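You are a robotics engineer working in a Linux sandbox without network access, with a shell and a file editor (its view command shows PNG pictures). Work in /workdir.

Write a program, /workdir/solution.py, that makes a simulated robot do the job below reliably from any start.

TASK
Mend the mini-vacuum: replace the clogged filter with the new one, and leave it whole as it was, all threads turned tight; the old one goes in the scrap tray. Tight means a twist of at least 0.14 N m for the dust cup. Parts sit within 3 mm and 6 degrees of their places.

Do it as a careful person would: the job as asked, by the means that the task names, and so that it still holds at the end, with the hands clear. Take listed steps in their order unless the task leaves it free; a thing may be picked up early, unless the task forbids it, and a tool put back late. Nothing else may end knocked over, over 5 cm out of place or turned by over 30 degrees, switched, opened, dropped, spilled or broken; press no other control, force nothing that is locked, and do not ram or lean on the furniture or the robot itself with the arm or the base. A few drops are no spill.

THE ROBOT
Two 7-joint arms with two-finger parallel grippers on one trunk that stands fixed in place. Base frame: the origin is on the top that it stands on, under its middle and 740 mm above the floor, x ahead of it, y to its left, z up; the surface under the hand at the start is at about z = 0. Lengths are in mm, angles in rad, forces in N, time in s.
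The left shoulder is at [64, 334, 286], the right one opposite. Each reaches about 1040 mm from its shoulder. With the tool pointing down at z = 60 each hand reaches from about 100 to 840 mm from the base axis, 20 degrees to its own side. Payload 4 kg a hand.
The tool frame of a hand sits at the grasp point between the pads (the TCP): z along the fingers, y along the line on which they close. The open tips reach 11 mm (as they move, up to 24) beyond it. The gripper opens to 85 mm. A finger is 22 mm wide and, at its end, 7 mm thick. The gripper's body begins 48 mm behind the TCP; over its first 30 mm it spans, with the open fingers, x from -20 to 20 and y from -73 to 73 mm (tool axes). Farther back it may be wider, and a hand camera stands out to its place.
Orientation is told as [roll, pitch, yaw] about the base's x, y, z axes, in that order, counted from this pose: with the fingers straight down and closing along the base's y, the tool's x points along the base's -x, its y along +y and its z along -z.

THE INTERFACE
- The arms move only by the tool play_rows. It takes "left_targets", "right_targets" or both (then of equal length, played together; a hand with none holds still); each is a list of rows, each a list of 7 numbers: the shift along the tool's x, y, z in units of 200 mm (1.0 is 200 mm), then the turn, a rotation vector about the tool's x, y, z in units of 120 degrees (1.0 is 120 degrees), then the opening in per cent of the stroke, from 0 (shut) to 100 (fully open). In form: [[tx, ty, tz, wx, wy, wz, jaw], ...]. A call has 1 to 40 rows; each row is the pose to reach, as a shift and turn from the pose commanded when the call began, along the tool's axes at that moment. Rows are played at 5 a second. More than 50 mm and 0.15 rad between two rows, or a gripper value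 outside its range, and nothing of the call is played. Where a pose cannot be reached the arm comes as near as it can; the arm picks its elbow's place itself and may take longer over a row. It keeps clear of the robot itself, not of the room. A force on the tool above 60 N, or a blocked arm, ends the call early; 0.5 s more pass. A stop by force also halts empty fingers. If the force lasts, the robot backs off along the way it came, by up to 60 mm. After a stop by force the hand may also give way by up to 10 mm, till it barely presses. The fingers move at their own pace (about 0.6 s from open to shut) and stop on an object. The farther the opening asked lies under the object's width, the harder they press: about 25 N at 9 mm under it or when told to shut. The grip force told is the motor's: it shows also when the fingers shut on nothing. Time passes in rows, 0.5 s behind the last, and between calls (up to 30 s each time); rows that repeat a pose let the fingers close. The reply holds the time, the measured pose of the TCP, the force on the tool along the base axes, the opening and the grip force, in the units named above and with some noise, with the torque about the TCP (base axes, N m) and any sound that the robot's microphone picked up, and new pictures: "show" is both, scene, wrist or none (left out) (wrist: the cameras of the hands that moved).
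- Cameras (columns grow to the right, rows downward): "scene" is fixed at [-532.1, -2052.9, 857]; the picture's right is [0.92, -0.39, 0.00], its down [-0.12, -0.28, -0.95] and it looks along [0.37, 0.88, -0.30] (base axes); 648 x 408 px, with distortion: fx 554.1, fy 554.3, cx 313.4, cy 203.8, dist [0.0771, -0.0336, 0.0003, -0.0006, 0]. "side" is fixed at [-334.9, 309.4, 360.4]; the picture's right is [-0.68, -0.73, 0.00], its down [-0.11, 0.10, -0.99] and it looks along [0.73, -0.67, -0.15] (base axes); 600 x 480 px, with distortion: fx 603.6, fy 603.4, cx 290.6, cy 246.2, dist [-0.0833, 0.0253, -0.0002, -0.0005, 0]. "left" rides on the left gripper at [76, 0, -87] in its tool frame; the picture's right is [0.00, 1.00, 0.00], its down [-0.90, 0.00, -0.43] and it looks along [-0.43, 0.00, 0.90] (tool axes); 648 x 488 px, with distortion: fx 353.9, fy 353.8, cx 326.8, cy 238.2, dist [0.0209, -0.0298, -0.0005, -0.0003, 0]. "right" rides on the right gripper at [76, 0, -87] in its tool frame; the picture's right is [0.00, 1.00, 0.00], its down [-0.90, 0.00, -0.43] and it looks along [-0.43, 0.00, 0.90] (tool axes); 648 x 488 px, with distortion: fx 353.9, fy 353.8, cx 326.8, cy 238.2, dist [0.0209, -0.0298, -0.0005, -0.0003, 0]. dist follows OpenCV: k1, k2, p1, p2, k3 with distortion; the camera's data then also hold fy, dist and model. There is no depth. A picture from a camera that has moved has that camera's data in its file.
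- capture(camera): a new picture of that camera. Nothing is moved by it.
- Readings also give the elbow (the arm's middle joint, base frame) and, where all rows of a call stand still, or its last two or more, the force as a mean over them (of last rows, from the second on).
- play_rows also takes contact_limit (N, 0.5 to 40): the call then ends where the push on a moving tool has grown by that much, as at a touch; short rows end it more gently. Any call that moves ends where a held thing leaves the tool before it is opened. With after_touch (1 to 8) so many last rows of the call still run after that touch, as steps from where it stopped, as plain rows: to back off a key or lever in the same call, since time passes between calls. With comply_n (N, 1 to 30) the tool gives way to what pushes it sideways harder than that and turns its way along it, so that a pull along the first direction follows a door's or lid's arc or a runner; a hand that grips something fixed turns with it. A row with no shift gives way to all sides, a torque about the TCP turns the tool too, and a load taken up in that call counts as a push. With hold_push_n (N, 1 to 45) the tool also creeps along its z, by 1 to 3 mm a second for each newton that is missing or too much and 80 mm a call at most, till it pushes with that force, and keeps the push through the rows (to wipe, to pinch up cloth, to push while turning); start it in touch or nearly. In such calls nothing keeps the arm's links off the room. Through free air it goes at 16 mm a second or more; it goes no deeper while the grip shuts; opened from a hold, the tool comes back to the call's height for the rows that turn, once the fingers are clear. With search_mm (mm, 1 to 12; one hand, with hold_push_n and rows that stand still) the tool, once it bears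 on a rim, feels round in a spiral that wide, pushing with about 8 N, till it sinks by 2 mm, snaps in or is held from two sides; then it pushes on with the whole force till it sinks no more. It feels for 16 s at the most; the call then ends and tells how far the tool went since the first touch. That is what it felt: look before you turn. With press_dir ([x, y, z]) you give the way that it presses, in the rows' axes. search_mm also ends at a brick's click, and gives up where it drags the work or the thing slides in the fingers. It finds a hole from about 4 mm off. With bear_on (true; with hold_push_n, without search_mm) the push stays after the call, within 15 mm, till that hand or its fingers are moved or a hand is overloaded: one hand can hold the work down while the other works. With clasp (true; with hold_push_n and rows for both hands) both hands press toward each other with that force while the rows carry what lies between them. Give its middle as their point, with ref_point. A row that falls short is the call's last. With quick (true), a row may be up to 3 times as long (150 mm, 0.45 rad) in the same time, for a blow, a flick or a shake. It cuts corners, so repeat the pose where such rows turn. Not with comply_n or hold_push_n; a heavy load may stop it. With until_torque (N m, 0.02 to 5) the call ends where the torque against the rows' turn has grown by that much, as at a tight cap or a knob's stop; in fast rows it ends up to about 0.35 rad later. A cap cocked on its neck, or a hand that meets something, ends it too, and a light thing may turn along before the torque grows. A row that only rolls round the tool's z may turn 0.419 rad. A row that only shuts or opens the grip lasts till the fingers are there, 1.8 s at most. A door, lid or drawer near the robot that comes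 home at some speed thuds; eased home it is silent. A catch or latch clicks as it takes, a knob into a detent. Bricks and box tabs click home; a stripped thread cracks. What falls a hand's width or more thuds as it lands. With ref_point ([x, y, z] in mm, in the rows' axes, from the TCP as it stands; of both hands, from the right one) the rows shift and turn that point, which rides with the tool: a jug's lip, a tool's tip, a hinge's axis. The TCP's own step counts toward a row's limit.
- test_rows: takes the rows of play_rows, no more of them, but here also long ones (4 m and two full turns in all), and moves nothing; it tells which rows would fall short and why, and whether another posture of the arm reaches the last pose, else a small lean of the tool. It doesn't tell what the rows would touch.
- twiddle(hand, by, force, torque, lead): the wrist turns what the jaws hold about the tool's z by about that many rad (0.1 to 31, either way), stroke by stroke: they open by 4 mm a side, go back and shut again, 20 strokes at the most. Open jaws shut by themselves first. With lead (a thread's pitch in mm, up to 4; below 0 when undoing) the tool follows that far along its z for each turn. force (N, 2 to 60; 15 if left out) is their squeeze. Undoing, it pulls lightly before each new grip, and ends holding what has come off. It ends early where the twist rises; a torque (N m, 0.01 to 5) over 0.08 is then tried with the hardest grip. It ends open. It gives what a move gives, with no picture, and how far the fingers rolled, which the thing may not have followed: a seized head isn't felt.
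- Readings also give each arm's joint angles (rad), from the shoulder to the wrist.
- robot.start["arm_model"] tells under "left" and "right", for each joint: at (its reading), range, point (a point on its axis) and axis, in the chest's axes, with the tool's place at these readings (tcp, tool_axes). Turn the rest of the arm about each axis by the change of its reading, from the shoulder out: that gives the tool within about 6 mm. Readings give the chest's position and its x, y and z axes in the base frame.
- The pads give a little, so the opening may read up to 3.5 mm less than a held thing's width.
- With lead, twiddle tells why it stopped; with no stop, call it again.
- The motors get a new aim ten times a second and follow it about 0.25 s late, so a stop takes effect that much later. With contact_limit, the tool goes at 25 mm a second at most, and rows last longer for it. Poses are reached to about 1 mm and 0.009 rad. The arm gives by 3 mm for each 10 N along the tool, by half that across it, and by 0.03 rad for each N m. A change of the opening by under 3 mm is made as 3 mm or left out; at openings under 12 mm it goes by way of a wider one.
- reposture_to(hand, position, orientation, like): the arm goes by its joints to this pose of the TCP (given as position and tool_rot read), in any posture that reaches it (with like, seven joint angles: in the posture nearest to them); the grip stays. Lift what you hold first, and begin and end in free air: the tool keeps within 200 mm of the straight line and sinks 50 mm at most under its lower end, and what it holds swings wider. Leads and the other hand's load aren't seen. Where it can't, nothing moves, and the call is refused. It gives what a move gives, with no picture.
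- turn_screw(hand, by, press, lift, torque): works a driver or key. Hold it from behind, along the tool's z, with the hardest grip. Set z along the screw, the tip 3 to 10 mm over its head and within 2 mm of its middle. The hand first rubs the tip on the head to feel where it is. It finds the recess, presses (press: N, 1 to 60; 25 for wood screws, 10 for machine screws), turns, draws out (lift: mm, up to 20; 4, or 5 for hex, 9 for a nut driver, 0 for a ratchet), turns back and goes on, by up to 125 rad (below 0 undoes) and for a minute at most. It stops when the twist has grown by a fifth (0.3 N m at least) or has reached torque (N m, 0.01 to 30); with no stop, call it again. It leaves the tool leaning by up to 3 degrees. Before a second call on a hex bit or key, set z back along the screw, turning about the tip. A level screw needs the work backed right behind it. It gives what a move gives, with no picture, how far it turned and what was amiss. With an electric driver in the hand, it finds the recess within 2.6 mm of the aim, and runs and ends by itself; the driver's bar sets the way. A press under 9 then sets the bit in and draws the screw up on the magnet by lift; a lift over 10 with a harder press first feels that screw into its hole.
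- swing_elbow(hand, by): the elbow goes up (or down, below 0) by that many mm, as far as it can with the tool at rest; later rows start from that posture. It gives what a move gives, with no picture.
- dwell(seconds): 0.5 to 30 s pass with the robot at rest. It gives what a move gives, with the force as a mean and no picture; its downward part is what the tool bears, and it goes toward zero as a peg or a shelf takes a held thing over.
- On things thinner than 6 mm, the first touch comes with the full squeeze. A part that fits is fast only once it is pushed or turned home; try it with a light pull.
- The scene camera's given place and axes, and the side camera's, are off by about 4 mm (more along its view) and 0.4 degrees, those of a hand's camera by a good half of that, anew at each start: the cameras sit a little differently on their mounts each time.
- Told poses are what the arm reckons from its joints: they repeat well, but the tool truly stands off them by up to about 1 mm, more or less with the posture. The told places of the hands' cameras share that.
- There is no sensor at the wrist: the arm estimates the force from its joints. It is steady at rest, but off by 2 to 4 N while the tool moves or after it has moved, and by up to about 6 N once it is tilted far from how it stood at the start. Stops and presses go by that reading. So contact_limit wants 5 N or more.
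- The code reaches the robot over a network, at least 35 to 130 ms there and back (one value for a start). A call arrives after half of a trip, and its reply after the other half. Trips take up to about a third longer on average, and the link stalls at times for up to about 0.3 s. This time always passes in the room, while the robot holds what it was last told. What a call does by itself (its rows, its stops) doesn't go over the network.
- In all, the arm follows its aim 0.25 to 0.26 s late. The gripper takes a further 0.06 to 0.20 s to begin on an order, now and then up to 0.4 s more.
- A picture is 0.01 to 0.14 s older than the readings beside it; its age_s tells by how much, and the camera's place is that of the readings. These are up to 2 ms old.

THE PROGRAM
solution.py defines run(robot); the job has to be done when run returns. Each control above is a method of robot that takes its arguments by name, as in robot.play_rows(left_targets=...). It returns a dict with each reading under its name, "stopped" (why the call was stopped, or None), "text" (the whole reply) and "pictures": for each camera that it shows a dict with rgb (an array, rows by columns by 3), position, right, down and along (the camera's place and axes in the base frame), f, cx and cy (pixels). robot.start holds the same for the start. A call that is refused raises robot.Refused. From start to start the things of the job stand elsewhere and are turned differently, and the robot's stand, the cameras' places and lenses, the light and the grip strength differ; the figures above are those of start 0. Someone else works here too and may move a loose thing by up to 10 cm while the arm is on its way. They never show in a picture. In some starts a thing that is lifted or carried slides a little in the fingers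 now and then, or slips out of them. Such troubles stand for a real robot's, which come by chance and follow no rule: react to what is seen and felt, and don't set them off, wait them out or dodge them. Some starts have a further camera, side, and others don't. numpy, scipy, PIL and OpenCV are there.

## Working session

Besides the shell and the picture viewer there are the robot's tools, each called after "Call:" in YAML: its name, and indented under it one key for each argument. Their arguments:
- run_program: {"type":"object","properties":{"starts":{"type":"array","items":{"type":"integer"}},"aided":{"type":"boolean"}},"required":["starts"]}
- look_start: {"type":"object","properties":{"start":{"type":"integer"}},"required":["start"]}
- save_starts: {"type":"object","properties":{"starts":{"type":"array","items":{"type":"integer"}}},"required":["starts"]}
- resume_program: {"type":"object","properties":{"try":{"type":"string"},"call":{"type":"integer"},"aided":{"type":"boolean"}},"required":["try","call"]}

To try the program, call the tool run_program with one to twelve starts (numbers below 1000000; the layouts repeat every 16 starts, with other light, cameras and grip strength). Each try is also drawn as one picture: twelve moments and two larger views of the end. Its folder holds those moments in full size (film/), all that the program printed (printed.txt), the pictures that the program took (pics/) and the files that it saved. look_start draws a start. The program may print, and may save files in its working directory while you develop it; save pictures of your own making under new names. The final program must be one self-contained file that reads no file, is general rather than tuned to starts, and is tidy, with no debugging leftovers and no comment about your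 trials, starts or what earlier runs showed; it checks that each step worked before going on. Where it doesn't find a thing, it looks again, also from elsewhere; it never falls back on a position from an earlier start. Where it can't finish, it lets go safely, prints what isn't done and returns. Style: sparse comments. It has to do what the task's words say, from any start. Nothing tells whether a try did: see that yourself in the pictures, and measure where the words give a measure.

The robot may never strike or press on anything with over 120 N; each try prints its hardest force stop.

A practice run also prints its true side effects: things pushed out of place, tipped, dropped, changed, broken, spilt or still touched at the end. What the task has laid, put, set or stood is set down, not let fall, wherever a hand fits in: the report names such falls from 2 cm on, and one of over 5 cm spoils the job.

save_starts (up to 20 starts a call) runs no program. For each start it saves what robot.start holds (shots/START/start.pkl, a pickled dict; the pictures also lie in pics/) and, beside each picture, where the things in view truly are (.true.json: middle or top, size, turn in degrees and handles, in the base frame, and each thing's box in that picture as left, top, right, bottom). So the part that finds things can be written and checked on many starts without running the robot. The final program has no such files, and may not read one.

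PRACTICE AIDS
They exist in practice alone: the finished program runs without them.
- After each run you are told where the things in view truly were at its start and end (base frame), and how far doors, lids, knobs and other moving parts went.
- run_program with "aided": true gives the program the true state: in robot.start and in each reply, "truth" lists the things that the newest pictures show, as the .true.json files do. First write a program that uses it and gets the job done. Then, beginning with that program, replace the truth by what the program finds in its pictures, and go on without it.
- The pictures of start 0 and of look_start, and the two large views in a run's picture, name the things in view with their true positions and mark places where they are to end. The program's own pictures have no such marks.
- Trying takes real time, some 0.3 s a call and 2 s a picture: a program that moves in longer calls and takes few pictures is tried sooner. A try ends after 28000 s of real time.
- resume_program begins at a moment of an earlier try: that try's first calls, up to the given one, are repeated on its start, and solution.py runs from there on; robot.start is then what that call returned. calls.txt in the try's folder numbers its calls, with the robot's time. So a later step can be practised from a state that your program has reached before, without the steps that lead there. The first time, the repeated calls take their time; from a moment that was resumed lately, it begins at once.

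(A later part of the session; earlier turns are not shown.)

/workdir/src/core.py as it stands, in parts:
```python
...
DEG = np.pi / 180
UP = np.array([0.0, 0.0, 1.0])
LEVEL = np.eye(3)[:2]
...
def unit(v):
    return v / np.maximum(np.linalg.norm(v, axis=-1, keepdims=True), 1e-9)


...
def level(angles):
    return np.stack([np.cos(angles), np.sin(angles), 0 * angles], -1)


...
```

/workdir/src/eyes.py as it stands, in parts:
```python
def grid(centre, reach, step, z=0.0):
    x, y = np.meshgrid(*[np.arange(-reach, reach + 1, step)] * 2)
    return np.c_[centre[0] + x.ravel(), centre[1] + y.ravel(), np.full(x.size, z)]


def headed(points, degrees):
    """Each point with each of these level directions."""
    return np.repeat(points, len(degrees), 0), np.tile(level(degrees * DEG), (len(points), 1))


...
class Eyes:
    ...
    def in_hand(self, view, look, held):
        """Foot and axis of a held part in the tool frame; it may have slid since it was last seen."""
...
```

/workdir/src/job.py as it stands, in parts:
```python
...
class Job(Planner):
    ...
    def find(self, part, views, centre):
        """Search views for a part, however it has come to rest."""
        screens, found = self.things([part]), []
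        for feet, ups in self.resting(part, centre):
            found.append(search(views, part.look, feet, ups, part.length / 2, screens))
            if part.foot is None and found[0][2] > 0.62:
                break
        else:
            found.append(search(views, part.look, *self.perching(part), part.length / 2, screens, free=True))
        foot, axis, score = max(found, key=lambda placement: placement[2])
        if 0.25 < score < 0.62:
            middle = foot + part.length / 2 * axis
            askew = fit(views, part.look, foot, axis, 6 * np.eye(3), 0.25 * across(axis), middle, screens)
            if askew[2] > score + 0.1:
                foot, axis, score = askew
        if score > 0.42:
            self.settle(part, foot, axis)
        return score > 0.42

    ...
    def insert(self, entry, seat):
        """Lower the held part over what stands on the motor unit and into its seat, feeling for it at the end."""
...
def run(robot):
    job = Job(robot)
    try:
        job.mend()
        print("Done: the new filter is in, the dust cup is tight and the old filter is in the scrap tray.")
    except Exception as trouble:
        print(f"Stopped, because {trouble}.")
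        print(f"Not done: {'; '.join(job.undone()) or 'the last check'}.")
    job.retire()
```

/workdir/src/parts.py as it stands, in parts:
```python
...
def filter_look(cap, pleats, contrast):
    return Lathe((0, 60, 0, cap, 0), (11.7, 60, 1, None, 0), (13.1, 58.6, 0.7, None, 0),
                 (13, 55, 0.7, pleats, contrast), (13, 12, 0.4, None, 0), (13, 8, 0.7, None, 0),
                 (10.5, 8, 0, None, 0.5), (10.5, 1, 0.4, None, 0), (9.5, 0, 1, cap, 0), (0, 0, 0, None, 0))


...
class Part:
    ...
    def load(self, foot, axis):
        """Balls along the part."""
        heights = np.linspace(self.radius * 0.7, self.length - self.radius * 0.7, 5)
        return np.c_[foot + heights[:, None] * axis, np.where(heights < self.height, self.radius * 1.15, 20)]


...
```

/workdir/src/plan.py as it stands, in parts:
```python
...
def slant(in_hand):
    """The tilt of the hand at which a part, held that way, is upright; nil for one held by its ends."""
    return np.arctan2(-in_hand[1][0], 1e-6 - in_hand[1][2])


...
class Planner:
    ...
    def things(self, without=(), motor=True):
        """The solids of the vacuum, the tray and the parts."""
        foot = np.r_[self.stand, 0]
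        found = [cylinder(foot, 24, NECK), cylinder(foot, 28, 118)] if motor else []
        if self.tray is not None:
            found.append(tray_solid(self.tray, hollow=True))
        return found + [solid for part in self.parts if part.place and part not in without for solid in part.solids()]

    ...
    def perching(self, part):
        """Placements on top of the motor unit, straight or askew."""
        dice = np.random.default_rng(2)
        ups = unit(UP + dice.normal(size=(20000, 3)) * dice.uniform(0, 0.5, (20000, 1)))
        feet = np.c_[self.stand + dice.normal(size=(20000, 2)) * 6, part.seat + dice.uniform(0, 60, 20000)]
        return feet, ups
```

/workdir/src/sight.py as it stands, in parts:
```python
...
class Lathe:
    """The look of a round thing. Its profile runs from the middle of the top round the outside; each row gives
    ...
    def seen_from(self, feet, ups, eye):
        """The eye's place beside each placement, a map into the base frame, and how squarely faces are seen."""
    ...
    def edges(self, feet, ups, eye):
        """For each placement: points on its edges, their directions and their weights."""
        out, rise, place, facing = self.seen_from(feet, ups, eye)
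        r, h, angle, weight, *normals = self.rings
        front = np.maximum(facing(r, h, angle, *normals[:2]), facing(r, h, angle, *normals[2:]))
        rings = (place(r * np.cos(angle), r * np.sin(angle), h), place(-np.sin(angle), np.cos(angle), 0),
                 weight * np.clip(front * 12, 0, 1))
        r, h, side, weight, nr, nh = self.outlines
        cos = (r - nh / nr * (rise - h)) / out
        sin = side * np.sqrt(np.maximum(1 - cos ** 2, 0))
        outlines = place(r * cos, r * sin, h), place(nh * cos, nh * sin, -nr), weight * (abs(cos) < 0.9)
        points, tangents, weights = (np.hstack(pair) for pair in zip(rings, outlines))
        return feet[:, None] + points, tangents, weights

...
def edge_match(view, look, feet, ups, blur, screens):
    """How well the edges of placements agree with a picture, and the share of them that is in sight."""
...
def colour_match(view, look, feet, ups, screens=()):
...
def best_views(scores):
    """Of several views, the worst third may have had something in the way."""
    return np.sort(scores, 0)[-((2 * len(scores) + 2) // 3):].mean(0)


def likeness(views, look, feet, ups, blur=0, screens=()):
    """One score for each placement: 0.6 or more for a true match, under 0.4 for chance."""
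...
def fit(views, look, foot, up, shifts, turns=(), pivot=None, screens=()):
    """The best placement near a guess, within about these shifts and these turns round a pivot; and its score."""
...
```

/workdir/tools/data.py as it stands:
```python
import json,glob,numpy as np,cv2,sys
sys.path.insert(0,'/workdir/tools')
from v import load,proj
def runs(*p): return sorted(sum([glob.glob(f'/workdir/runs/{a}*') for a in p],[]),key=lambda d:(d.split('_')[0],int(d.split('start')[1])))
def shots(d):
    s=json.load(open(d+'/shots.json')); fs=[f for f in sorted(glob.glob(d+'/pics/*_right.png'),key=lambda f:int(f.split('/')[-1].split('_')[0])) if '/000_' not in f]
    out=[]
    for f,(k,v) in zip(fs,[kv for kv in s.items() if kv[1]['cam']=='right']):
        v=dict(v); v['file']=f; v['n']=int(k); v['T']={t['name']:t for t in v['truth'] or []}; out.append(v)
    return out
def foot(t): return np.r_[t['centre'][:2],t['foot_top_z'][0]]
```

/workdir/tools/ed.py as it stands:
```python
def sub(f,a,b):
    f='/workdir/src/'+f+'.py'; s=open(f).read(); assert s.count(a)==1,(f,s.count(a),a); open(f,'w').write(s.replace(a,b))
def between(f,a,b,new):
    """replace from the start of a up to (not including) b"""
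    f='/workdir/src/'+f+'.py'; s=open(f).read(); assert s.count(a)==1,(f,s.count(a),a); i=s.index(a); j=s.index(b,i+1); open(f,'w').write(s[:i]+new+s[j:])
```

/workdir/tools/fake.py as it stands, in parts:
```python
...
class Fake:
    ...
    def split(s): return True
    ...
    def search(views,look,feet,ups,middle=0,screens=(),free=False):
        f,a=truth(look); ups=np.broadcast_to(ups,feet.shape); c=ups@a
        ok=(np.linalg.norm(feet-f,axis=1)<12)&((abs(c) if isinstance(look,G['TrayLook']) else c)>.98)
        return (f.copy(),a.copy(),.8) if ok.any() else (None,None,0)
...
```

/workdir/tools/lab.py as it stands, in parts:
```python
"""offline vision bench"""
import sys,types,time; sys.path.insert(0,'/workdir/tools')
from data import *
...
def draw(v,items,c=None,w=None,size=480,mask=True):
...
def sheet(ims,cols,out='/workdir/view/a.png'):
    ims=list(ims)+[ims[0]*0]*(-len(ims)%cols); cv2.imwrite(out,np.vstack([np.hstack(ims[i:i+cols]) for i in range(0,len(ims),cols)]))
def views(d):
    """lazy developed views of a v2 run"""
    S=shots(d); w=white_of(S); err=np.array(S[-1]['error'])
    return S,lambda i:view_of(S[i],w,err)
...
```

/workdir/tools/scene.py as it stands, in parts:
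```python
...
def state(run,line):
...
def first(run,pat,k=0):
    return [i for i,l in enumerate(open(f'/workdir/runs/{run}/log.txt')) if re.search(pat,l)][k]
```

```bash
cd /workdir && cat > /tmp/l422.py <<'PY'
import sys; sys.path.insert(0,'/workdir/tools')
from lab import *
S,V=views('runs/047_start422')
look=filter_look("white","pale",0.7)
ims=[]
t=S[30]['T']['new filter']; print(t)
c=np.array(t['centre'],float); a=unit(np.array([0.31,0.95,0]))
for i in (30,31,32,33,34,39):
    v=V(i); f=c-30*a
    print(i,edge_match(v,look,f[None],a[None],0,()),colour_match(v,look,f[None],a[None]))
    ims.append(draw(v,[(look,f,a)] if i!=39 else [],c,70,400))
sheet(ims,3)
PY
python3 /tmp/l422.py
```

```text
{'name': 'new filter', 'centre': [218.0, -342.0, 13.0], 'size': [26.0, 26.0, 60.0], 'yaw': 72.0, 'tilt': 90, 'foot_top_z': [-5.0, 31.0]}
30 (array([0.17]), array([1.])) [0.92]
31 (array([0.18]), array([1.])) [0.93]
32 (array([0.14]), array([1.])) [0.63]
33 (array([0.2]), array([1.])) [0.74]
34 (array([-0.06]), array([1.])) [0.48]
39 (array([-0.05]), array([1.])) [0.5]
```

View /workdir/view/a.png

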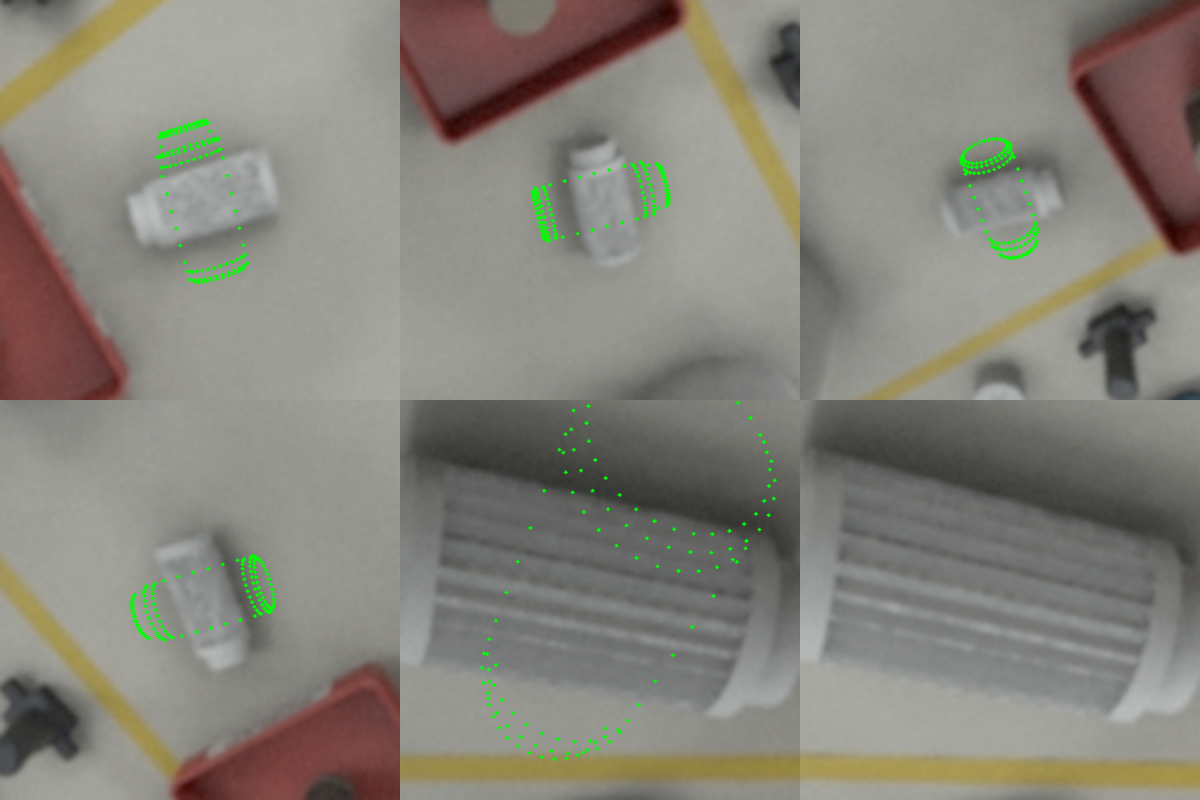

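```bash
cd /workdir && cat > /tmp/l422.py <<'PY'
import sys; sys.path.insert(0,'/workdir/tools')
from lab import *
S,V=views('runs/047_start422')
look=filter_look("white","pale",0.7)
c=np.array([218,-342,13.])
vs=[V(i) for i in (30,31,32,33)]
for ang in (162,-18):
    a=level(np.array(ang*DEG)); f,u,s=fit(vs,look,c-30*a,a,5*LEVEL,[.15*UP],c); print(ang,f+30*u,u,s,[ (edge_match(v,look,f[None],u[None],0,())[0],colour_match(v,look,f[None],u[None])) for v in vs])
spots,ways=headed(grid(np.array([298,-273.]),280,7)+13*UP,np.arange(0,360,15)); feet=spots-30*ways
hues=np.concatenate([best_views([colour_match(v,look,feet[i],ways[i]) for v in vs]) for i in np.array_split(np.arange(len(feet)),30)])
o=np.argsort(-hues); print(hues[o[[0,100,1000,4000,8000]]])
near=np.flatnonzero(np.linalg.norm(spots[o]-c,axis=1)<8)
sc=likeness(vs,look,feet[o[near]],ways[o[near]],1.5)
for k in np.argsort(-sc)[:12]: print(near[k],spots[o[near[k]]],np.degrees(np.arctan2(*ways[o[near[k]]][1::-1])).round(),hues[o[near[k]]].round(2),sc[k].round(2))
PY
python3 /tmp/l422.py
```

```text
162 [ 217.69 -342.15   13.  ] [-0.95  0.31  0.  ] 0.44678489832644736 [(array([0.29]), array([0.93])), (array([0.26]), array([0.69])), (array([0.14]), array([0.9])), (array([0.19]), array([0.85]))]
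-18 [ 217.77 -341.67   13.  ] [ 0.97 -0.23  0.  ] 0.37370765007538626 [(array([0.23]), array([0.93])), (array([0.17]), array([0.7])), (array([0.09]), array([0.87])), (array([0.13]), array([0.88]))]
[0.94 0.93 0.89 0.84 0.77]
2827 [ 214. -343.   13.] 75.0 0.86 0.61
5582 [ 221. -343.   13.] -105.0 0.81 0.61
4177 [ 214. -343.   13.] 60.0 0.84 0.6
2843 [ 221. -343.   13.] 75.0 0.86 0.59
2442 [ 214. -336.   13.] -105.0 0.87 0.59
7441 [ 214. -343.   13.] -105.0 0.78 0.58
3672 [ 214. -336.   13.] -120.0 0.84 0.58
3818 [ 221. -343.   13.] 60.0 0.84 0.58
6257 [ 221. -343.   13.] -120.0 0.8 0.57
5331 [ 221. -343.   13.] -90.0 0.82 0.56
4126 [ 214. -343.   13.] 90.0 0.84 0.54
10054 [ 214. -343.   13.] -120.0 0.74 0.54
```

```bash
cd /workdir; n=$(grep -n "INJ" runs/047_start418/log.txt | cut -d: -f1); sed -n "$((n-3)),$((n+42))p" runs/047_start418/log.txt | cut -c1-220; ls /tmp/*.py | tr '\n' ' '
```

```text
40 t86 R  twist<unscrew p[229.9 -199.3 210.5] r[0.00 0.00 -0.23] F[0.8 0.4 -1.8] o55.7 ff36.6 q7 2.3
   twist 590 -> 590
41 t87 R  comes_free<unscrew p[230.1 -199.2 225.1] r[0.00 0.00 -0.24] F[1.2 0.5 -1.5] o55.7 ff36.2 q7 2.3
INJECTED drop at row 1 of 6 rise<unscrew
43 t90 R  rise<unscrew p[229.7 -199.3 246.7] r[0.00 0.00 -0.24] F[-0.5 0.4 0.9] o31.5 ff35.6 q7 2.3
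44 t92 R  rise<unscrew p[229.8 -199.5 287.6] r[0.00 0.00 -0.24] F[-0.1 0.4 -0.4] o31.3 ff34.8 q7 2.3 heard: pop
Trying again: the dust cup has slid down to its nozzle.
45 t93 L  grip<release_motor p[235.0 -194.4 104.1] r[-0.00 1.36 0.87] F[1.6 0.8 0.9] o85.1 ff0.1 q7 -0.3
46 t94 L  release_motor<unscrew p[260.3 -164.5 157.1] r[-0.01 1.36 0.87] F[-0.2 1.5 1.5] o85.1 ff0.1 q7 -0.4
48 t100 L  travel<release_motor p[529.6 190.4 440.6] r[0.01 1.36 2.80] F[2.3 0.4 -0.2] o85.1 ff0.0 q7 -0.3
50 t106 R  travel<go_above p[352.6 -327.8 213.8] r[-0.00 -0.00 -2.51] F[0.4 0.6 1.2] o31.3 ff35.8 q7 0.6
51 PIC#9 watch_held<put dust cup [229, -200, 174] y135 t0
   held dust cup 0.10 0.18 0.13 0.31 in[-9.5 0.3 125.5] slant-5.2 hand at[344.5 -333.7 88.4] ax[0.08 0.05 1.00] err[119.4 -131.0 -35.9] t0
52 t110 R  lower<put p[350.0 -329.0 137.7] r[0.00 0.09 -2.51] F[0.3 -0.6 -0.5] o31.3 ff35.1 q7 0.8
53 t113 R  lower<put p[350.7 -328.2 118.6] r[0.00 0.09 -2.51] F[0.9 -0.5 1.3] o31.3 ff34.8 q7 0.9
   lower True off -0.2 0.3 -7.2
54 t114 R  grip<let_go p[350.5 -328.2 118.3] r[0.00 0.09 -2.51] F[0.7 -0.5 1.5] o74.3 ff0.0 q7 0.9
55 t117 R  rise<let_go p[350.1 -328.5 216.4] r[0.00 0.09 -2.51] F[0.5 -0.5 -0.2] o74.3 ff0.0 q7 0.7
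56 PIC#10 put<set_aside crevice nozzle [426, -420, 11] y8 t113
   locate dust cup 0.05 None at[352.6 -327.6 0.0] err[123.6 -127.6 -124.0] t0
Trying again: the dust cup is not where it was.
57 t118 R  grip<recover p[350.2 -328.6 215.9] r[0.00 0.09 -2.51] F[0.4 -0.7 -0.1] o74.3 ff0.0 q7 0.7
59 t122 R  travel<overview p[224.3 -216.5 381.0] r[0.00 -0.00 -0.57] F[0.6 0.1 0.7] o85.1 ff0.0 q7 2.0
60 PIC#11 overview<rounds 
62 t125 R  travel<overview p[335.0 -192.7 379.2] r[-0.01 0.00 -2.15] F[-0.1 -0.8 0.8] o85.1 ff0.0 q7 0.5
63 PIC#12 overview<rounds 
65 t129 R  travel<overview p[356.8 -303.4 380.0] r[-0.00 0.00 2.56] F[0.2 0.2 -0.5] o85.1 ff0.1 q7 -0.7
66 PIC#13 overview<rounds 
68 t132 R  travel<overview p[246.8 -326.1 380.2] r[0.00 0.00 0.99] F[-0.7 -0.5 -0.7] o85.1 ff0.0 q7 -2.1
69 PIC#14 overview<rounds 
   search 39015 0.89 229.3 -347.7 0.0 | 0.07 1.00 0.00
   search 8192 0.24 272.2 -221.8 0.0 | 0.00 0.00 1.00
   search 8192 0.21 53.7 -26.5 131.0 | 0.00 0.00 -1.00
   search 65232 0.30 278.5 -91.5 28.0 | -0.31 -0.95 0.00
   search 20000 0.81 230.1 -199.0 125.1 | -0.00 -0.00 1.00
   find dust cup True stand at[230.1 -199.0 124.0] err[1.1 1.0 0.0] t0
71 t157 R  travel<go_above p[229.5 -199.2 294.1] r[0.00 -0.00 -2.51] F[0.8 0.0 0.6] o74.3 ff0.2 q7 0.0
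72 PIC#15 approach<grasp 
   locate dust cup 0.80 stand at[229.9 -199.7 124.0] err[0.9 0.3 0.0] t0
73 t160 R  approach<grasp p[229.7 -199.6 250.8] r[0.00 -0.00 -2.51] F[0.4 0.3 -0.2] o74.3 ff0.1 q7 0.0
74 PIC#16 approach<grasp 
   locate dust cup 0.66 stand at[228.7 -200.7 124.0] err[-0.3 -0.7 0.0] t0
75 t162 R  approach<grasp p[228.6 -201.0 208.6] r[0.00 -0.00 -2.51] F[-0.4 -0.1 1.7] o74.3 ff0.1 q7 0.0
76 t164 R  grip<grasp p[228.5 -200.8 208.9] r[0.00 -0.00 -2.51] F[-1.2 0.1 2.0] o55.2 ff37.1 q7 -0.0
77 t165 R  comes_free<lift p[229.0 -201.0 224.5] r[0.00 0.00 -2.51] F[0.5 0.8 -0.1] o55.2 ff36.3 q7 0.0
78 t167 R  rise<lift p[228.8 -201.4 293.7] r[0.00 -0.00 -2.51] F[0.9 -0.3 -0.8] o55.2 ff36.1 q7 0.0
/tmp/a.py /tmp/c308.py /tmp/col.py /tmp/d1.py /tmp/d2.py /tmp/dbg.py /tmp/e.py /tmp/l422.py /tmp/looks.py /tmp/looks2.py /tmp/mont.py /tmp/noz.py /tmp/off.py /tmp/slides.py /tmp/t.py /tmp/t1.py /tmp/t2.py /tmp/t3.py /tmp/t4.py /tmp/t5.py /tmp/t6.py /tmp/t7.py /tmp/tab.py 
```

```bash
cd /workdir && cat > /tmp/cases.py <<'PY'
import sys,pickle; sys.path.insert(0,'/workdir/tools')
from lab import *
out=[]
for d in runs('039','043','045','046','047'):
    if not os.path.exists(d+'/shots.json'): continue
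    S=shots(d); seen=set(); i=4
    while i<len(S):
        if S[i]['who'].startswith('overview'):
            g=[i]
            while g[-1]+1<len(S) and S[g[-1]+1]['who'].startswith('overview') and len(g)<4: g.append(g[-1]+1)
            T={}
            for k in g: T.update(S[k]['T'])
            for n in ('new filter','clogged filter','mesh shroud','foam sleeve','dust cup'):
                t=T.get(n)
                if t and t.get('tilt',0)>20 and len(g)>2:
                    key=(n,tuple(np.round(np.array(t['centre'])/8)))
                    if key not in seen: seen.add(key); out.append((d,g,n,t,T))
            i=g[-1]+1
        else: i+=1
pickle.dump(out,open('/tmp/cases.pkl','wb'))
for d,g,n,t,T in out: print(d[14:],g[0],n[:4],[int(x) for x in t['centre']],t['yaw'],t['tilt'],end=' | ')
print(len(out))
PY
python3 /tmp/cases.py
```

```text
039_start220 25 clog [294, -261, 13] 82.0 90 | 039_start222 47 mesh [514, -63, 21] 136.0 90 | 039_start224 25 clog [327, -240, 13] 159.0 90 | 039_start224 35 clog [318, -236, 13] 159.0 90 | 039_start225 10 dust [411, -392, 28] -59.0 90 | 039_start225 37 foam [86, -119, 17] 62.0 90 | 039_start226 52 dust [215, -264, 28] 80.0 90 | 039_start227 20 foam [338, -162, 22] -61.0 180 | 039_start227 37 foam [332, -228, 17] 164.0 90 | 039_start227 60 foam [161, -235, 17] -57.0 90 | 039_start228 41 foam [352, -66, 23] -22.0 107 | 039_start229 32 new  [193, -215, 14] -79.0 91 | 039_start230 10 dust [464, -439, 30] 31.0 95 | 039_start230 32 new  [339, -328, 17] 99.0 90 | 045_start204 60 foam [405, -194, 21] -112.0 79 | 045_start246 37 foam [391, -159, 17] -54.0 90 | 045_start246 55 foam [393, -152, 17] 140.0 90 | 045_start246 73 foam [421, -186, 17] -87.0 90 | 045_start246 91 foam [326, -75, 17] 134.0 90 | 045_start252 59 foam [406, -167, 17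] -63.0 90 | 045_start252 85 foam [371, -126, 17] 114.0 90 | 045_start253 51 foam [297, -243, 179] -89.0 45 | 045_start253 84 foam [370, -260, 18] 115.0 90 | 045_start263 42 foam [350, -252, 17] -70.0 90 | 045_start266 71 foam [399, -392, 17] 90.0 90 | 045_start267 32 foam [242, -108, 17] -90.0 90 | 045_start270 68 clog [218, -194, 138] -86.0 60 | 046_start401 40 new  [287, -211, 138] -163.0 61 | 046_start402 48 dust [209, -261, 28] 83.0 90 | 046_start403 15 mesh [353, 6, 42] 148.0 180 | 046_start404 32 new  [205, -102, 13] -14.0 90 | 046_start405 20 foam [220, -145, 18] -138.0 90 | 046_start405 32 new  [339, -255, 13] 37.0 90 | 046_start407 55 clog [285, -443, 17] -124.0 90 | 046_start407 55 dust [366, -398, 39] 119.0 116 | 046_start408 25 clog [249, -250, 31] -83.0 21 | 046_start409 24 clog [236, -189, 138] -66.0 63 | 046_start410 25 clog [278, -402, 13] 158.0 90 | 046_start411 20 foam [298, -182, 22] 129.0 180 | 047_start416 10 dust [283, -365, 41] 27.0 115 | 047_start420 10 dust [534, -467, 28] -159.0 90 | 047_start421 30 new  [73, -68, 13] 143.0 90 | 047_start422 30 new  [218, -342, 13] 72.0 90 | 047_start429 35 foam [350, -269, 19] 134.0 90 | 047_start430 10 dust [356, -296, 28] 22.0 90 | 047_start430 57 dust [-32, -159, 28] -85.0 90 | 047_start430 63 dust [-21, -156, 28] -85.0 90 | 47
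```

```bash
cd /workdir && cat tools/scene.py; nproc; ls shots | tr '\n' ' '
```

```text
"""rebuild the planner's state from a dev log up to a line"""
import sys,re,pickle; sys.path.insert(0,'/workdir/tools')
from lab import *
import lab
class Rb:
    class Refused(Exception): pass
    def __init__(s,i): s.start=pickle.load(open(f'/workdir/shots/{i%16}/start.pkl','rb'))
def state(run,line):
    d='/workdir/runs/'+run; J=Job(Rb(int(run.split('start')[1]))); S,V=views(d); L=open(d+'/log.txt').read().split('\n')[:line]; pic=0
    for l in L:
        m=re.match(r'   calib .* (\S+) (\S+) \S+$',l)
        if m: J.stand=np.array([float(m[1]),float(m[2])])
        m=re.search(r'PIC#(\d+)',l)
        if m: pic=int(m[1])
    for p in J.parts[:4]: p.place,p.foot,p.axis=STAND,np.r_[J.stand,p.seat],UP
    for s in S[:pic+1]:
        for t in s['truth'] or []:
            if t['name']=='scrap': J.tray=np.r_[t['top'][:2],t['yaw']*DEG]
    for l in L:
        m=re.match(r'   (?:locate|find|held) (\w+ \w+) .*?(\w+) at\[([^\]]*)\](?: ax\[([^\]]*)\])?',l)
        if m:
            p=[p for p in J.parts if p.name==m[1]][0]; p.place=None if m[2] in('None','hand') else m[2]; p.foot=np.array(m[3].split(),float); p.axis=unit(np.array(m[4].split(),float)) if m[4] else UP
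    J.left.pose=J.left.unwound([530,190,440,160*DEG,HOLD_TILT]); J.eyes.table_views=[V(i) for i in range(4)]; J.eyes.white=white_of(S)
    return J,S,V,pic
def first(run,pat,k=0):
    return [i for i,l in enumerate(open(f'/workdir/runs/{run}/log.txt')) if re.search(pat,l)][k]
2
0 1 10 11 12 13 14 15 2 3 4 5 6 7 8 9 
```

```bash
cd /workdir && cat > tools/findbench.py <<'PY'
"""find() on recorded overviews of fallen parts: python3 tools/findbench.py k n [name]"""
import sys,pickle; sys.path.insert(0,'/workdir/tools')
from scene import *
C=pickle.load(open('/tmp/cases.pkl','rb')); k,n=int(sys.argv[1]),int(sys.argv[2]); only=sys.argv[3] if len(sys.argv)>3 else ''
for d,g,name,t,T in [c for c in C if only in c[2]][k::n]:
    run=d.split('/')[-1]; line=first(run,f'PIC#{g[-1]} '); J,S,V,pic=state(run,line+1)
    vs=[V(i) for i in g]; p=[p for p in J.parts if p.name==name][0]; p.place=None; p.foot=np.r_[J.stand,100]
    sc=[]; f0=G['search']
    def spy(*a,**k): r=f0(*a,**k); sc.append(r[2]); return r
    G['search']=spy; t0=time.time()
    centre=np.mean([v.tcp[:2] for v in vs],0); ok=J.find(p,vs,centre); G['search']=f0
    o=''
    if ok:
        c=p.foot+p.axis*(50 if p.nozzle else p.height/2); e=np.linalg.norm(c-t['centre']); tilt=np.degrees(np.arccos(p.axis[2]))
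        dy=(np.degrees(np.arctan2(p.axis[1],p.axis[0]))-t['yaw']+90+180)%360-180
        o=f'err {e:.1f} tilt {tilt:.0f}/{t["tilt"]} dyaw {dy:.0f}'
        nxt=g[-1]+1
        if nxt<len(S) and S[nxt]['who'].startswith('approach'):
            o+=' close %.2f'%fit([V(nxt)],p.look,p.foot,p.axis,6*LEVEL,[.12*UP] if abs(p.axis[2])<.9 else [],p.middle,J.things([p]))[2]
    print(run[:3]+run[9:],g[0],name[:4],' '.join(f'{s:.2f}' for s in sc),ok,o,flush=True)
PY
export OMP_NUM_THREADS=1; (python3 tools/findbench.py 0 2 > /tmp/fb0.txt 2>&1 &  python3 tools/findbench.py 1 2 > /tmp/fb1.txt 2>&1; wait); cat /tmp/fb0.txt /tmp/fb1.txt | sort -k3,3 -k1,1 | tee /tmp/fb_base.txt | head -60
```

```text
039220 25 clog 0.20 0.22 0.45 0.13 True err 1.2 tilt 90/90 dyaw -179
039224 25 clog 0.24 0.24 0.59 0.18 True err 0.4 tilt 90/90 dyaw -1 close 0.47
039224 35 clog 0.25 0.26 0.55 0.17 True err 0.8 tilt 90/90 dyaw -1 close 0.68
045270 68 clog 0.16 0.18 0.18 0.67 True err 1.2 tilt 60/60 dyaw -33 close 0.77
046407 55 clog 0.22 0.23 0.48 0.00 True err 1.0 tilt 90/90 dyaw -179
046408 25 clog 0.48 0.36 0.31 0.16 True err 0.8 tilt 18/21 dyaw -79
046409 24 clog 0.19 0.18 0.23 0.66 True err 0.9 tilt 62/63 dyaw -143 close 0.74
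046410 25 clog 0.23 0.22 0.52 0.16 True err 0.3 tilt 90/90 dyaw 180
039225 10 dust 0.21 0.27 0.62 0.33 True err 0.9 tilt 90/90 dyaw 1 close 0.69
039226 52 dust 0.21 0.24 0.62 0.38 True err 1.7 tilt 90/90 dyaw -180
039230 10 dust 0.21 0.29 0.71 0.35 True err 2.2 tilt 90/95 dyaw 180 close 0.93
046402 48 dust 0.19 0.24 0.63 0.37 True err 0.9 tilt 90/90 dyaw -180
046407 55 dust 0.21 0.24 0.33 0.37 False 
047416 10 dust 0.21 0.25 0.35 0.37 False 
047420 10 dust 0.21 0.21 0.31 0.33 False 
047430 10 dust 0.21 0.25 0.73 0.35 True err 1.1 tilt 90/90 dyaw -180 close 0.75
047430 57 dust 0.22 0.25 0.48 0.30 True err 1.7 tilt 90/90 dyaw 1 close 0.65
047430 63 dust 0.24 0.25 0.48 0.29 True err 1.4 tilt 90/90 dyaw 1 close 0.69
039225 37 foam 0.42 0.42 0.86 0.00 True err 0.9 tilt 90/90 dyaw 180
039227 20 foam 0.89 0.91 0.40 0.00 True err 0.8 tilt 0/180 dyaw -29 close 0.00
039227 37 foam 0.36 0.37 0.92 0.00 True err 0.8 tilt 90/90 dyaw -179 close 1.06
039227 60 foam 0.34 0.34 0.90 0.00 True err 0.9 tilt 90/90 dyaw -180
039228 41 foam 0.44 0.45 0.53 0.00 True err 1.6 tilt 74/107 dyaw -177 close 0.79
045204 60 foam 0.33 0.33 0.85 0.00 True err 4.3 tilt 90/79 dyaw 38 close 0.54
045246 37 foam 0.34 0.34 0.85 0.00 True err 0.6 tilt 90/90 dyaw -179 close 1.02
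045246 55 foam 0.38 0.38 0.87 0.00 True err 0.5 tilt 90/90 dyaw 0 close 0.92
045246 73 foam 0.35 0.36 0.89 0.00 True err 0.6 tilt 90/90 dyaw 180 close 0.90
045246 91 foam 0.37 0.37 0.78 0.00 True err 1.0 tilt 90/90 dyaw 1
045252 59 foam 0.34 0.34 0.90 0.00 True err 2.2 tilt 90/90 dyaw 180 close 0.86
045252 85 foam 0.36 0.36 0.88 0.00 True err 2.4 tilt 90/90 dyaw 0 close 0.93
045253 51 foam 0.26 0.26 0.22 0.84 True err 1.4 tilt 44/45 dyaw -157 close 1.09
045253 84 foam 0.37 0.38 0.88 0.00 True err 1.0 tilt 90/90 dyaw -0
045263 42 foam 0.34 0.34 0.85 0.00 True err 0.8 tilt 90/90 dyaw -1
045266 71 foam 0.39 0.40 0.90 0.00 True err 0.6 tilt 90/90 dyaw 180 close 0.82
045267 32 foam 0.35 0.35 0.83 0.00 True err 0.9 tilt 90/90 dyaw 180
046405 20 foam 0.33 0.33 0.86 0.00 True err 1.8 tilt 90/90 dyaw -0 close 0.78
046411 20 foam 0.89 0.92 0.38 0.00 True err 0.9 tilt 0/180 dyaw 141 close 1.13
047429 35 foam 0.36 0.37 0.84 0.00 True err 2.0 tilt 90/90 dyaw 0 close 1.11
039222 47 mesh 0.00 0.00 0.00 0.00 False 
046403 15 mesh 0.00 0.00 0.00 0.00 False 
039229 32 new  0.28 0.26 0.56 0.23 True err 1.6 tilt 90/91 dyaw -0 close 0.60
039230 32 new  0.29 0.27 0.36 0.23 False 
046401 40 new  0.26 0.24 0.34 0.38 False 
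046404 32 new  0.28 0.29 0.48 0.26 True err 6.4 tilt 90/90 dyaw -90
046405 32 new  0.27 0.27 0.59 0.25 True err 1.2 tilt 90/90 dyaw -180 close 0.08
047421 30 new  0.27 0.26 0.43 0.25 True err 12.1 tilt 90/90 dyaw -4 close 0.03
047422 30 new  0.28 0.27 0.43 0.24 True err 4.6 tilt 90/90 dyaw 90 close 0.21
```

```bash
cd /workdir && cat > /tmp/v.py <<'PY'
import sys,pickle; sys.path.insert(0,'/workdir/tools')
from lab import *
C=pickle.load(open('/tmp/cases.pkl','rb')); ims=[]
for d,g,name,t,T in C:
    if name!='new filter': continue
    S,V=views(d)
    for i in g[:4]:
        v=V(i); ims.append(draw(v,[],np.array(t['centre'],float),45,240,mask=False))
sheet(ims,4)
im=cv2.imread('/workdir/view/a.png'); h=240*4; im=np.hstack([im[:h],np.vstack([im[h:],im[:240]*0])]); cv2.imwrite('/workdir/view/a.png',cv2.resize(im,None,fx=.8,fy=.8,interpolation=cv2.INTER_AREA))
PY
python3 /tmp/v.py
```

```text
(no output)
```

View /workdir/view/a.png

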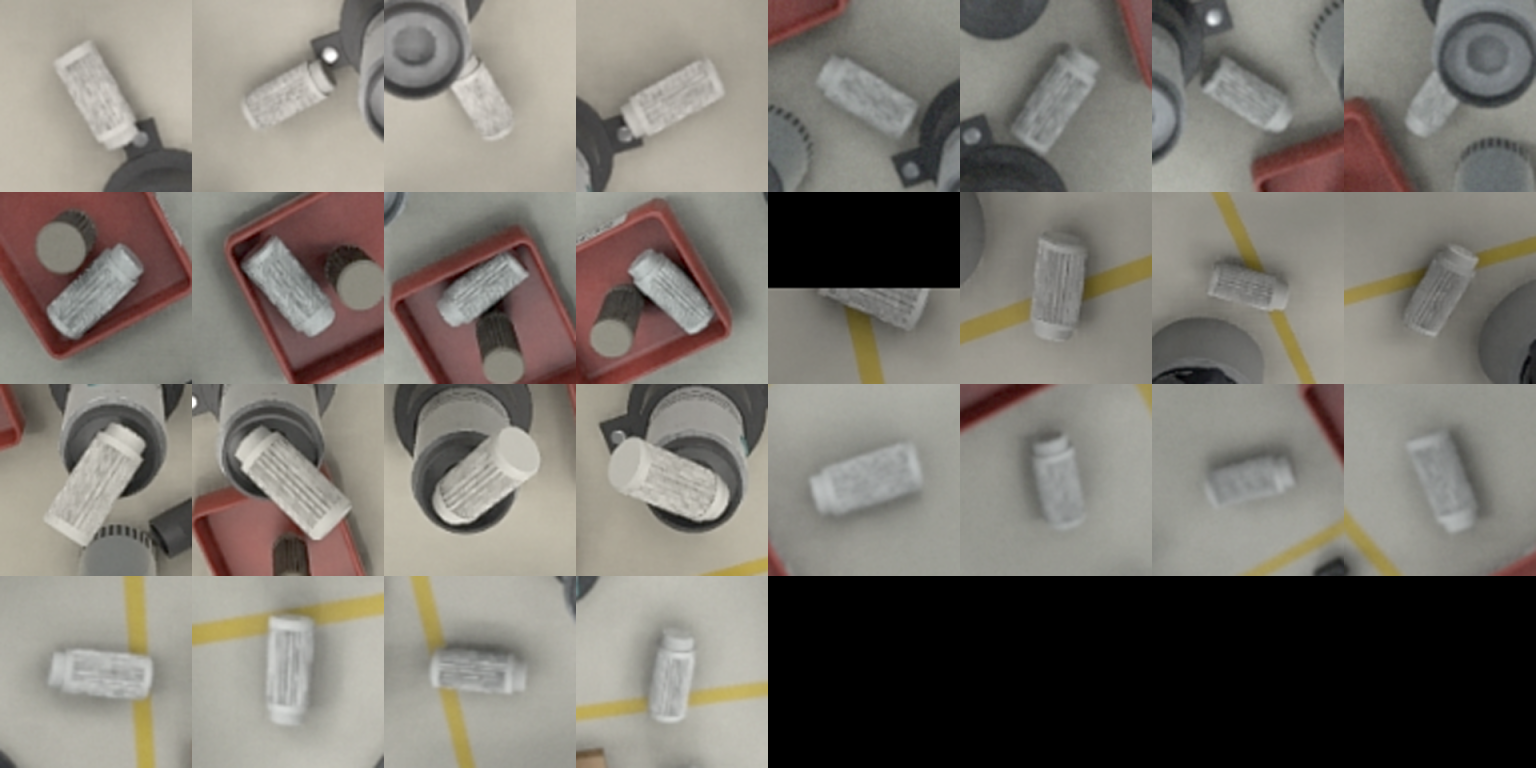

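```bash
cd /workdir && cat > /tmp/w.py <<'PY'
import sys,pickle; sys.path.insert(0,'/workdir/tools')
from lab import *
C=pickle.load(open('/tmp/cases.pkl','rb'))
cases=[]
for d,g,name,t,T in C:
    if 'filter' not in name or abs(t['tilt']-90)>3: continue
    S,V=views(d); cases.append((d[-12:],name,t,[V(i) for i in g]))
class L2(Lathe):
    K=0; P=0; INNER=1
    def edges(s,feet,ups,eye):
        p,t,w=Lathe.edges(s,feet,ups,eye); n=s.rings.shape[1]; lean=np.hypot(ups[:,:1],ups[:,1:2])
        w=w.copy(); w[:,n:]*=1+s.K*lean
        inner=np.isin(s.rings[1],[55,12,58.6,1]); w[:,:n][:,inner]*=1+(s.INNER-1)*lean
        if s.P:
            out,rise,place,facing=s.seen_from(feet,ups,eye)
            h,a=[x.ravel() for x in np.meshgrid([18,27,36,45,51],np.array([-36,-12,12,36])*DEG)]
            p=np.hstack([p,feet[:,None]+place(13*np.cos(a),13*np.sin(a),h)]); t=np.hstack([t,place(0*a,0*a,1+0*a)]); w=np.hstack([w,s.P*lean*np.clip(facing(13,h,a,1,0),0,1)])
        return p,t,w
def mk(name,**k):
    G['Lathe']=L2; l=filter_look(*(("white","pale",0.7) if 'new' in name else ("tan","brown",1))); G['Lathe']=Lathe
    l.__dict__.update(k); return l
for k in eval(sys.argv[1]):
    print(k); o=[]
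    for d,name,t,vs in cases:
        look=mk(name,**k); c=np.array(t['centre'],float); r=[]
        for dy in (90,-90,0,180):
            a=level(np.array((t['yaw']+dy)*DEG)); f,u,s=fit(vs,look,c-30*a,a,4*LEVEL,[.1*UP],c); r.append(s)
        o.append(f"{name[0]}{max(r[:2]):.2f}/{min(r[:2]):.2f}/{max(r[2:]):.2f}{'+-'[int(r[1]>r[0])]}")
    print('  ',' '.join(o),flush=True)
PY
export OMP_NUM_THREADS=1; python3 /tmp/w.py "[{},dict(K=2),dict(K=4),dict(K=2,INNER=.3)]" > /tmp/w1.txt & python3 /tmp/w.py "[dict(K=2,P=1),dict(K=3,P=1,INNER=.3),dict(K=4,P=2,INNER=.3),dict(K=3,P=1,INNER=0)]" > /tmp/w2.txt; wait; cat /tmp/w1.txt /tmp/w2.txt
```

```text
{}
   c0.39/0.32/0.21+ c0.58/0.42/0.25- c0.56/0.38/0.28- n0.53/0.45/0.39- n0.43/0.35/0.27- n0.46/0.42/0.47+ n0.53/0.46/0.32+ c0.48/0.40/0.19+ c0.53/0.39/0.28+ n0.43/0.36/0.20- n0.45/0.37/0.43+
{'K': 2}
   c0.43/0.37/0.15+ c0.65/0.50/0.20- c0.63/0.48/0.22- n0.61/0.53/0.33- n0.49/0.41/0.23- n0.53/0.47/0.38+ n0.61/0.53/0.28+ c0.55/0.47/0.15+ c0.59/0.46/0.23+ n0.50/0.41/0.18- n0.53/0.45/0.34+
{'K': 4}
   c0.46/0.41/0.13+ c0.70/0.56/0.18- c0.68/0.55/0.19- n0.66/0.58/0.30- n0.53/0.46/0.21- n0.59/0.52/0.33+ n0.67/0.58/0.26+ c0.59/0.52/0.13+ c0.63/0.52/0.21+ n0.53/0.45/0.17- n0.60/0.52/0.29+
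{'K': 2, 'INNER': 0.3}
   c0.45/0.42/0.14+ c0.69/0.59/0.19- c0.65/0.56/0.20- n0.67/0.60/0.30- n0.54/0.47/0.21- n0.58/0.54/0.38+ n0.68/0.60/0.26+ c0.58/0.55/0.15+ c0.61/0.53/0.21+ n0.53/0.45/0.16- n0.59/0.55/0.32+
{'K': 2, 'P': 1}
   c0.42/0.36/0.13+ c0.61/0.47/0.17- c0.59/0.45/0.18- n0.55/0.49/0.28- n0.46/0.39/0.19- n0.51/0.46/0.31+ n0.57/0.51/0.25+ c0.52/0.45/0.14+ c0.55/0.44/0.19+ n0.46/0.39/0.16- n0.49/0.42/0.29+
{'K': 3, 'P': 1, 'INNER': 0.3}
   c0.45/0.42/0.10+ c0.66/0.57/0.13- c0.64/0.55/0.15- n0.63/0.57/0.22- n0.52/0.46/0.17- n0.58/0.54/0.26+ n0.66/0.59/0.22+ c0.57/0.53/0.12+ c0.59/0.52/0.16+ n0.51/0.44/0.15- n0.57/0.52/0.23+
{'K': 4, 'P': 2, 'INNER': 0.3}
   c0.45/0.42/0.08+ c0.64/0.56/0.12- c0.62/0.54/0.11- n0.60/0.55/0.19- n0.51/0.45/0.14- n0.58/0.54/0.19+ n0.64/0.59/0.19+ c0.56/0.53/0.11+ c0.57/0.52/0.13+ n0.50/0.44/0.15- n0.55/0.51/0.18+
{'K': 3, 'P': 1, 'INNER': 0}
   c0.46/0.44/0.10+ c0.67/0.61/0.12- c0.64/0.58/0.15- n0.65/0.60/0.22- n0.54/0.48/0.17- n0.60/0.58/0.25+ n0.69/0.62/0.20+ c0.58/0.56/0.12+ c0.60/0.55/0.15+ n0.53/0.46/0.15- n0.59/0.56/0.21+
```

```bash
cd /workdir && cp -r src view/src_047 && python3 - <<'PY'
import sys; sys.path.insert(0,'tools')
from ed import *
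sub('sight','''        outlines = place(r * cos, r * sin, h), place(nh * cos, nh * sin, -nr), weight * (abs(cos) < 0.9)
''','''        lying = 1 - ups[:, 2:] ** 2
        weight = weight * (abs(cos) < 0.9) * (1 + 4 * lying)
        outlines = place(r * cos, r * sin, h), place(nh * cos, nh * sin, -nr), weight
''')
sub('plan','''    return np.arctan2(-in_hand[1][0], 1e-6 - in_hand[1][2])''','''    x, y, z = in_hand[1]
    return np.arctan2(-x, y * y - z)''')
PY
export OMP_NUM_THREADS=1; (python3 tools/findbench.py 0 2 > /tmp/fb0.txt 2>&1 &  python3 tools/findbench.py 1 2 > /tmp/fb1.txt 2>&1; wait); cat /tmp/fb0.txt /tmp/fb1.txt | sort -k3,3 -k1,1 | tee /tmp/fb_1.txt | head -60
```

```text
039220 25 clog 0.20 0.22 0.53 0.13 True err 1.0 tilt 90/90 dyaw -179
039224 25 clog 0.24 0.24 0.70 0.17 True err 1.0 tilt 90/90 dyaw -1 close 0.57
039224 35 clog 0.25 0.26 0.68 0.18 True err 0.7 tilt 90/90 dyaw 0 close 0.74
045270 68 clog 0.16 0.18 0.20 0.67 True err 1.3 tilt 60/60 dyaw -33 close 0.86
046407 55 clog 0.22 0.23 0.59 0.00 True err 1.3 tilt 90/90 dyaw -179
046408 25 clog 0.48 0.36 0.30 0.15 True err 0.8 tilt 18/21 dyaw -78
046409 24 clog 0.19 0.18 0.23 0.70 True err 1.1 tilt 63/63 dyaw -143 close 0.87
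046410 25 clog 0.23 0.22 0.63 0.15 True err 0.2 tilt 90/90 dyaw 179
039225 10 dust 0.21 0.27 0.65 0.33 True err 0.9 tilt 90/90 dyaw 0 close 0.68
039226 52 dust 0.21 0.24 0.65 0.37 True err 1.6 tilt 90/90 dyaw -180
039230 10 dust 0.21 0.29 0.67 0.36 True err 2.3 tilt 90/95 dyaw -179 close 0.85
046402 48 dust 0.19 0.24 0.73 0.40 True err 0.6 tilt 90/90 dyaw 180
046407 55 dust 0.21 0.24 0.35 0.37 False 
047416 10 dust 0.21 0.25 0.29 0.37 False 
047420 10 dust 0.21 0.21 0.28 0.34 False 
047430 10 dust 0.21 0.25 0.73 0.36 True err 1.2 tilt 90/90 dyaw -180 close 0.73
047430 57 dust 0.22 0.25 0.49 0.30 True err 2.0 tilt 90/90 dyaw 1 close 0.64
047430 63 dust 0.24 0.25 0.49 0.30 True err 1.6 tilt 90/90 dyaw 1 close 0.67
039225 37 foam 0.42 0.42 0.94 0.00 True err 0.7 tilt 90/90 dyaw 180
039227 20 foam 0.89 0.91 0.41 0.00 True err 0.8 tilt 0/180 dyaw -29 close 0.00
039227 37 foam 0.36 0.37 1.01 0.00 True err 0.8 tilt 90/90 dyaw 0 close 1.10
039227 60 foam 0.34 0.34 0.99 0.00 True err 0.9 tilt 90/90 dyaw -180
039228 41 foam 0.44 0.45 0.70 0.00 True err 6.8 tilt 90/107 dyaw -179 close 0.72
045204 60 foam 0.33 0.33 0.92 0.00 True err 4.1 tilt 90/79 dyaw 37 close 0.69
045246 37 foam 0.34 0.34 0.96 0.00 True err 0.7 tilt 90/90 dyaw -179 close 1.09
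045246 55 foam 0.38 0.38 0.97 0.00 True err 0.5 tilt 90/90 dyaw 0 close 1.02
045246 73 foam 0.35 0.36 0.99 0.00 True err 0.5 tilt 90/90 dyaw -180 close 1.01
045246 91 foam 0.37 0.37 0.89 0.00 True err 1.0 tilt 90/90 dyaw 0
045252 59 foam 0.34 0.34 1.00 0.00 True err 2.4 tilt 90/90 dyaw -180 close 0.96
045252 85 foam 0.36 0.36 0.96 0.00 True err 2.5 tilt 90/90 dyaw 0 close 1.05
045253 51 foam 0.26 0.26 0.24 0.90 True err 1.7 tilt 44/45 dyaw -157 close 1.06
045253 84 foam 0.37 0.38 0.97 0.00 True err 1.1 tilt 90/90 dyaw 179
045263 42 foam 0.34 0.34 0.93 0.00 True err 0.8 tilt 90/90 dyaw -1
045266 71 foam 0.39 0.40 0.99 0.00 True err 0.7 tilt 90/90 dyaw -0 close 0.96
045267 32 foam 0.35 0.35 0.93 0.00 True err 0.9 tilt 90/90 dyaw 180
046405 20 foam 0.33 0.33 0.97 0.00 True err 1.8 tilt 90/90 dyaw -0 close 0.89
046411 20 foam 0.89 0.92 0.35 0.00 True err 0.9 tilt 0/180 dyaw 141 close 1.13
047429 35 foam 0.36 0.37 0.87 0.00 True err 2.0 tilt 90/90 dyaw 0 close 1.13
039222 47 mesh 0.00 0.00 0.00 0.00 False 
046403 15 mesh 0.00 0.00 0.00 0.00 False 
039229 32 new  0.28 0.26 0.70 0.23 True err 1.6 tilt 90/91 dyaw 0 close 0.67
039230 32 new  0.29 0.27 0.55 0.21 True err 0.8 tilt 90/90 dyaw -0
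046401 40 new  0.26 0.24 0.27 0.40 False 
046404 32 new  0.28 0.29 0.59 0.24 True err 1.3 tilt 90/90 dyaw 179
046405 32 new  0.27 0.27 0.73 0.22 True err 1.1 tilt 90/90 dyaw -180 close 0.06
047421 30 new  0.27 0.26 0.52 0.22 True err 12.7 tilt 90/90 dyaw 179 close 0.04
047422 30 new  0.28 0.27 0.60 0.20 True err 1.0 tilt 90/90 dyaw -179 close 0.70
```

```bash
cd /workdir && python3 - <<'PY'
import sys; sys.path.insert(0,'tools')
from ed import *
sub('plan','''        ups = unit(UP + dice.normal(size=(20000, 3)) * dice.uniform(0, 0.5, (20000, 1)))
        feet = np.c_[self.stand + dice.normal(size=(20000, 2)) * 6, part.seat + dice.uniform(0, 60, 20000)]
        return feet, ups''','''        leans, heights = 75 * DEG * dice.random((30000, 1)) ** 1.5, 60 * dice.random(30000)
        ups = np.cos(leans) * UP + np.sin(leans) * level(dice.uniform(0, 2 * np.pi, 30000))
        spots = self.stand + dice.normal(size=(30000, 2)) * 6 - 12 * ups[:, :2]
        return np.c_[spots, part.seat + heights], ups''')
sub('job','''        if 0.25 < score < 0.62:
''','''        if 0.25 < score < (0.62 if abs(axis[2]) > 0.9 else 0.85):
''')
PY
cat > /tmp/perch.py <<'PY'
import sys,pickle; sys.path.insert(0,'/workdir/tools')
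from scene import *
C=pickle.load(open('/tmp/cases.pkl','rb'))
for d,g,name,t,T in C:
    if t['centre'][2]<100: continue
    run=d.split('/')[-1]; line=first(run,f'PIC#{g[-1]} '); J,S,V,pic=state(run,line+1)
    vs=[V(i) for i in g]; p=[p for p in J.parts if p.name==name][0]; p.place=None
    f,a,s=search(vs,p.look,*J.perching(p),p.length/2,J.things([p]),free=True)
    print(run,name,f'{s:.2f}',f+a*p.height/2-t['centre'],np.degrees(np.arccos(a[2])).round(),t['tilt'],f-np.r_[J.stand,0],a)
PY
python3 /tmp/perch.py; grep -n "new filter \[" runs/047_start421/log.txt | cut -c1-140 | head -12
```

```text
045_start253 foam sleeve 0.90 [-1.14 -0.81 -0.78] 45.0 45 [  1.97   0.02 162.58] [0.64 0.28 0.71]
045_start270 clogged filter 0.69 [-0.46 -0.03 -1.09] 60.0 60 [ 10.41  -6.44 121.92] [-0.76  0.42  0.5 ]
046_start401 new filter 0.76 [0.19 0.37 0.73] 62.0 61 [ -8.06  11.32 124.73] [ 0.5  -0.73  0.47]
046_start409 clogged filter 0.70 [-1.07 -0.27  0.17] 63.0 63 [ -7.23 -12.68 124.59] [0.43 0.78 0.45]
136:122 PIC#29 watch_held<lift new filter [165, -236, 115] y-57 t0
142:128 PIC#30 overview<rounds new filter [73, -68, 13] y143 t90
175:157 PIC#38 watch_held<lift new filter [74, -63, 98] y126 t91
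178:160 PIC#39 watch_held<put new filter [332, -119, 99] y73 t89; mesh shroud [386, -194, 30] y-48 t0
185:165 PIC#40 put<advance new filter [332, -119, 13] y73 t90
197:175 PIC#43 watch_held<lift new filter [333, -118, 98] y73 t90; mesh shroud [395, -197, 30] y-49 t0
200:178 PIC#44 watch_held<put new filter [444, -160, 115] y83 t1
207:183 PIC#45 put<advance new filter [444, -159, 30] y83 t0; mesh shroud [392, -201, 30] y-52 t0
221:196 PIC#48 watch_held<lift new filter [444, -159, 115] y83 t0
224:199 PIC#49 watch_held<fit_on new filter [257, -214, 225] y77 t1
233:205 PIC#50 fit_on<advance new filter [281, -200, 140] y77 t0
```

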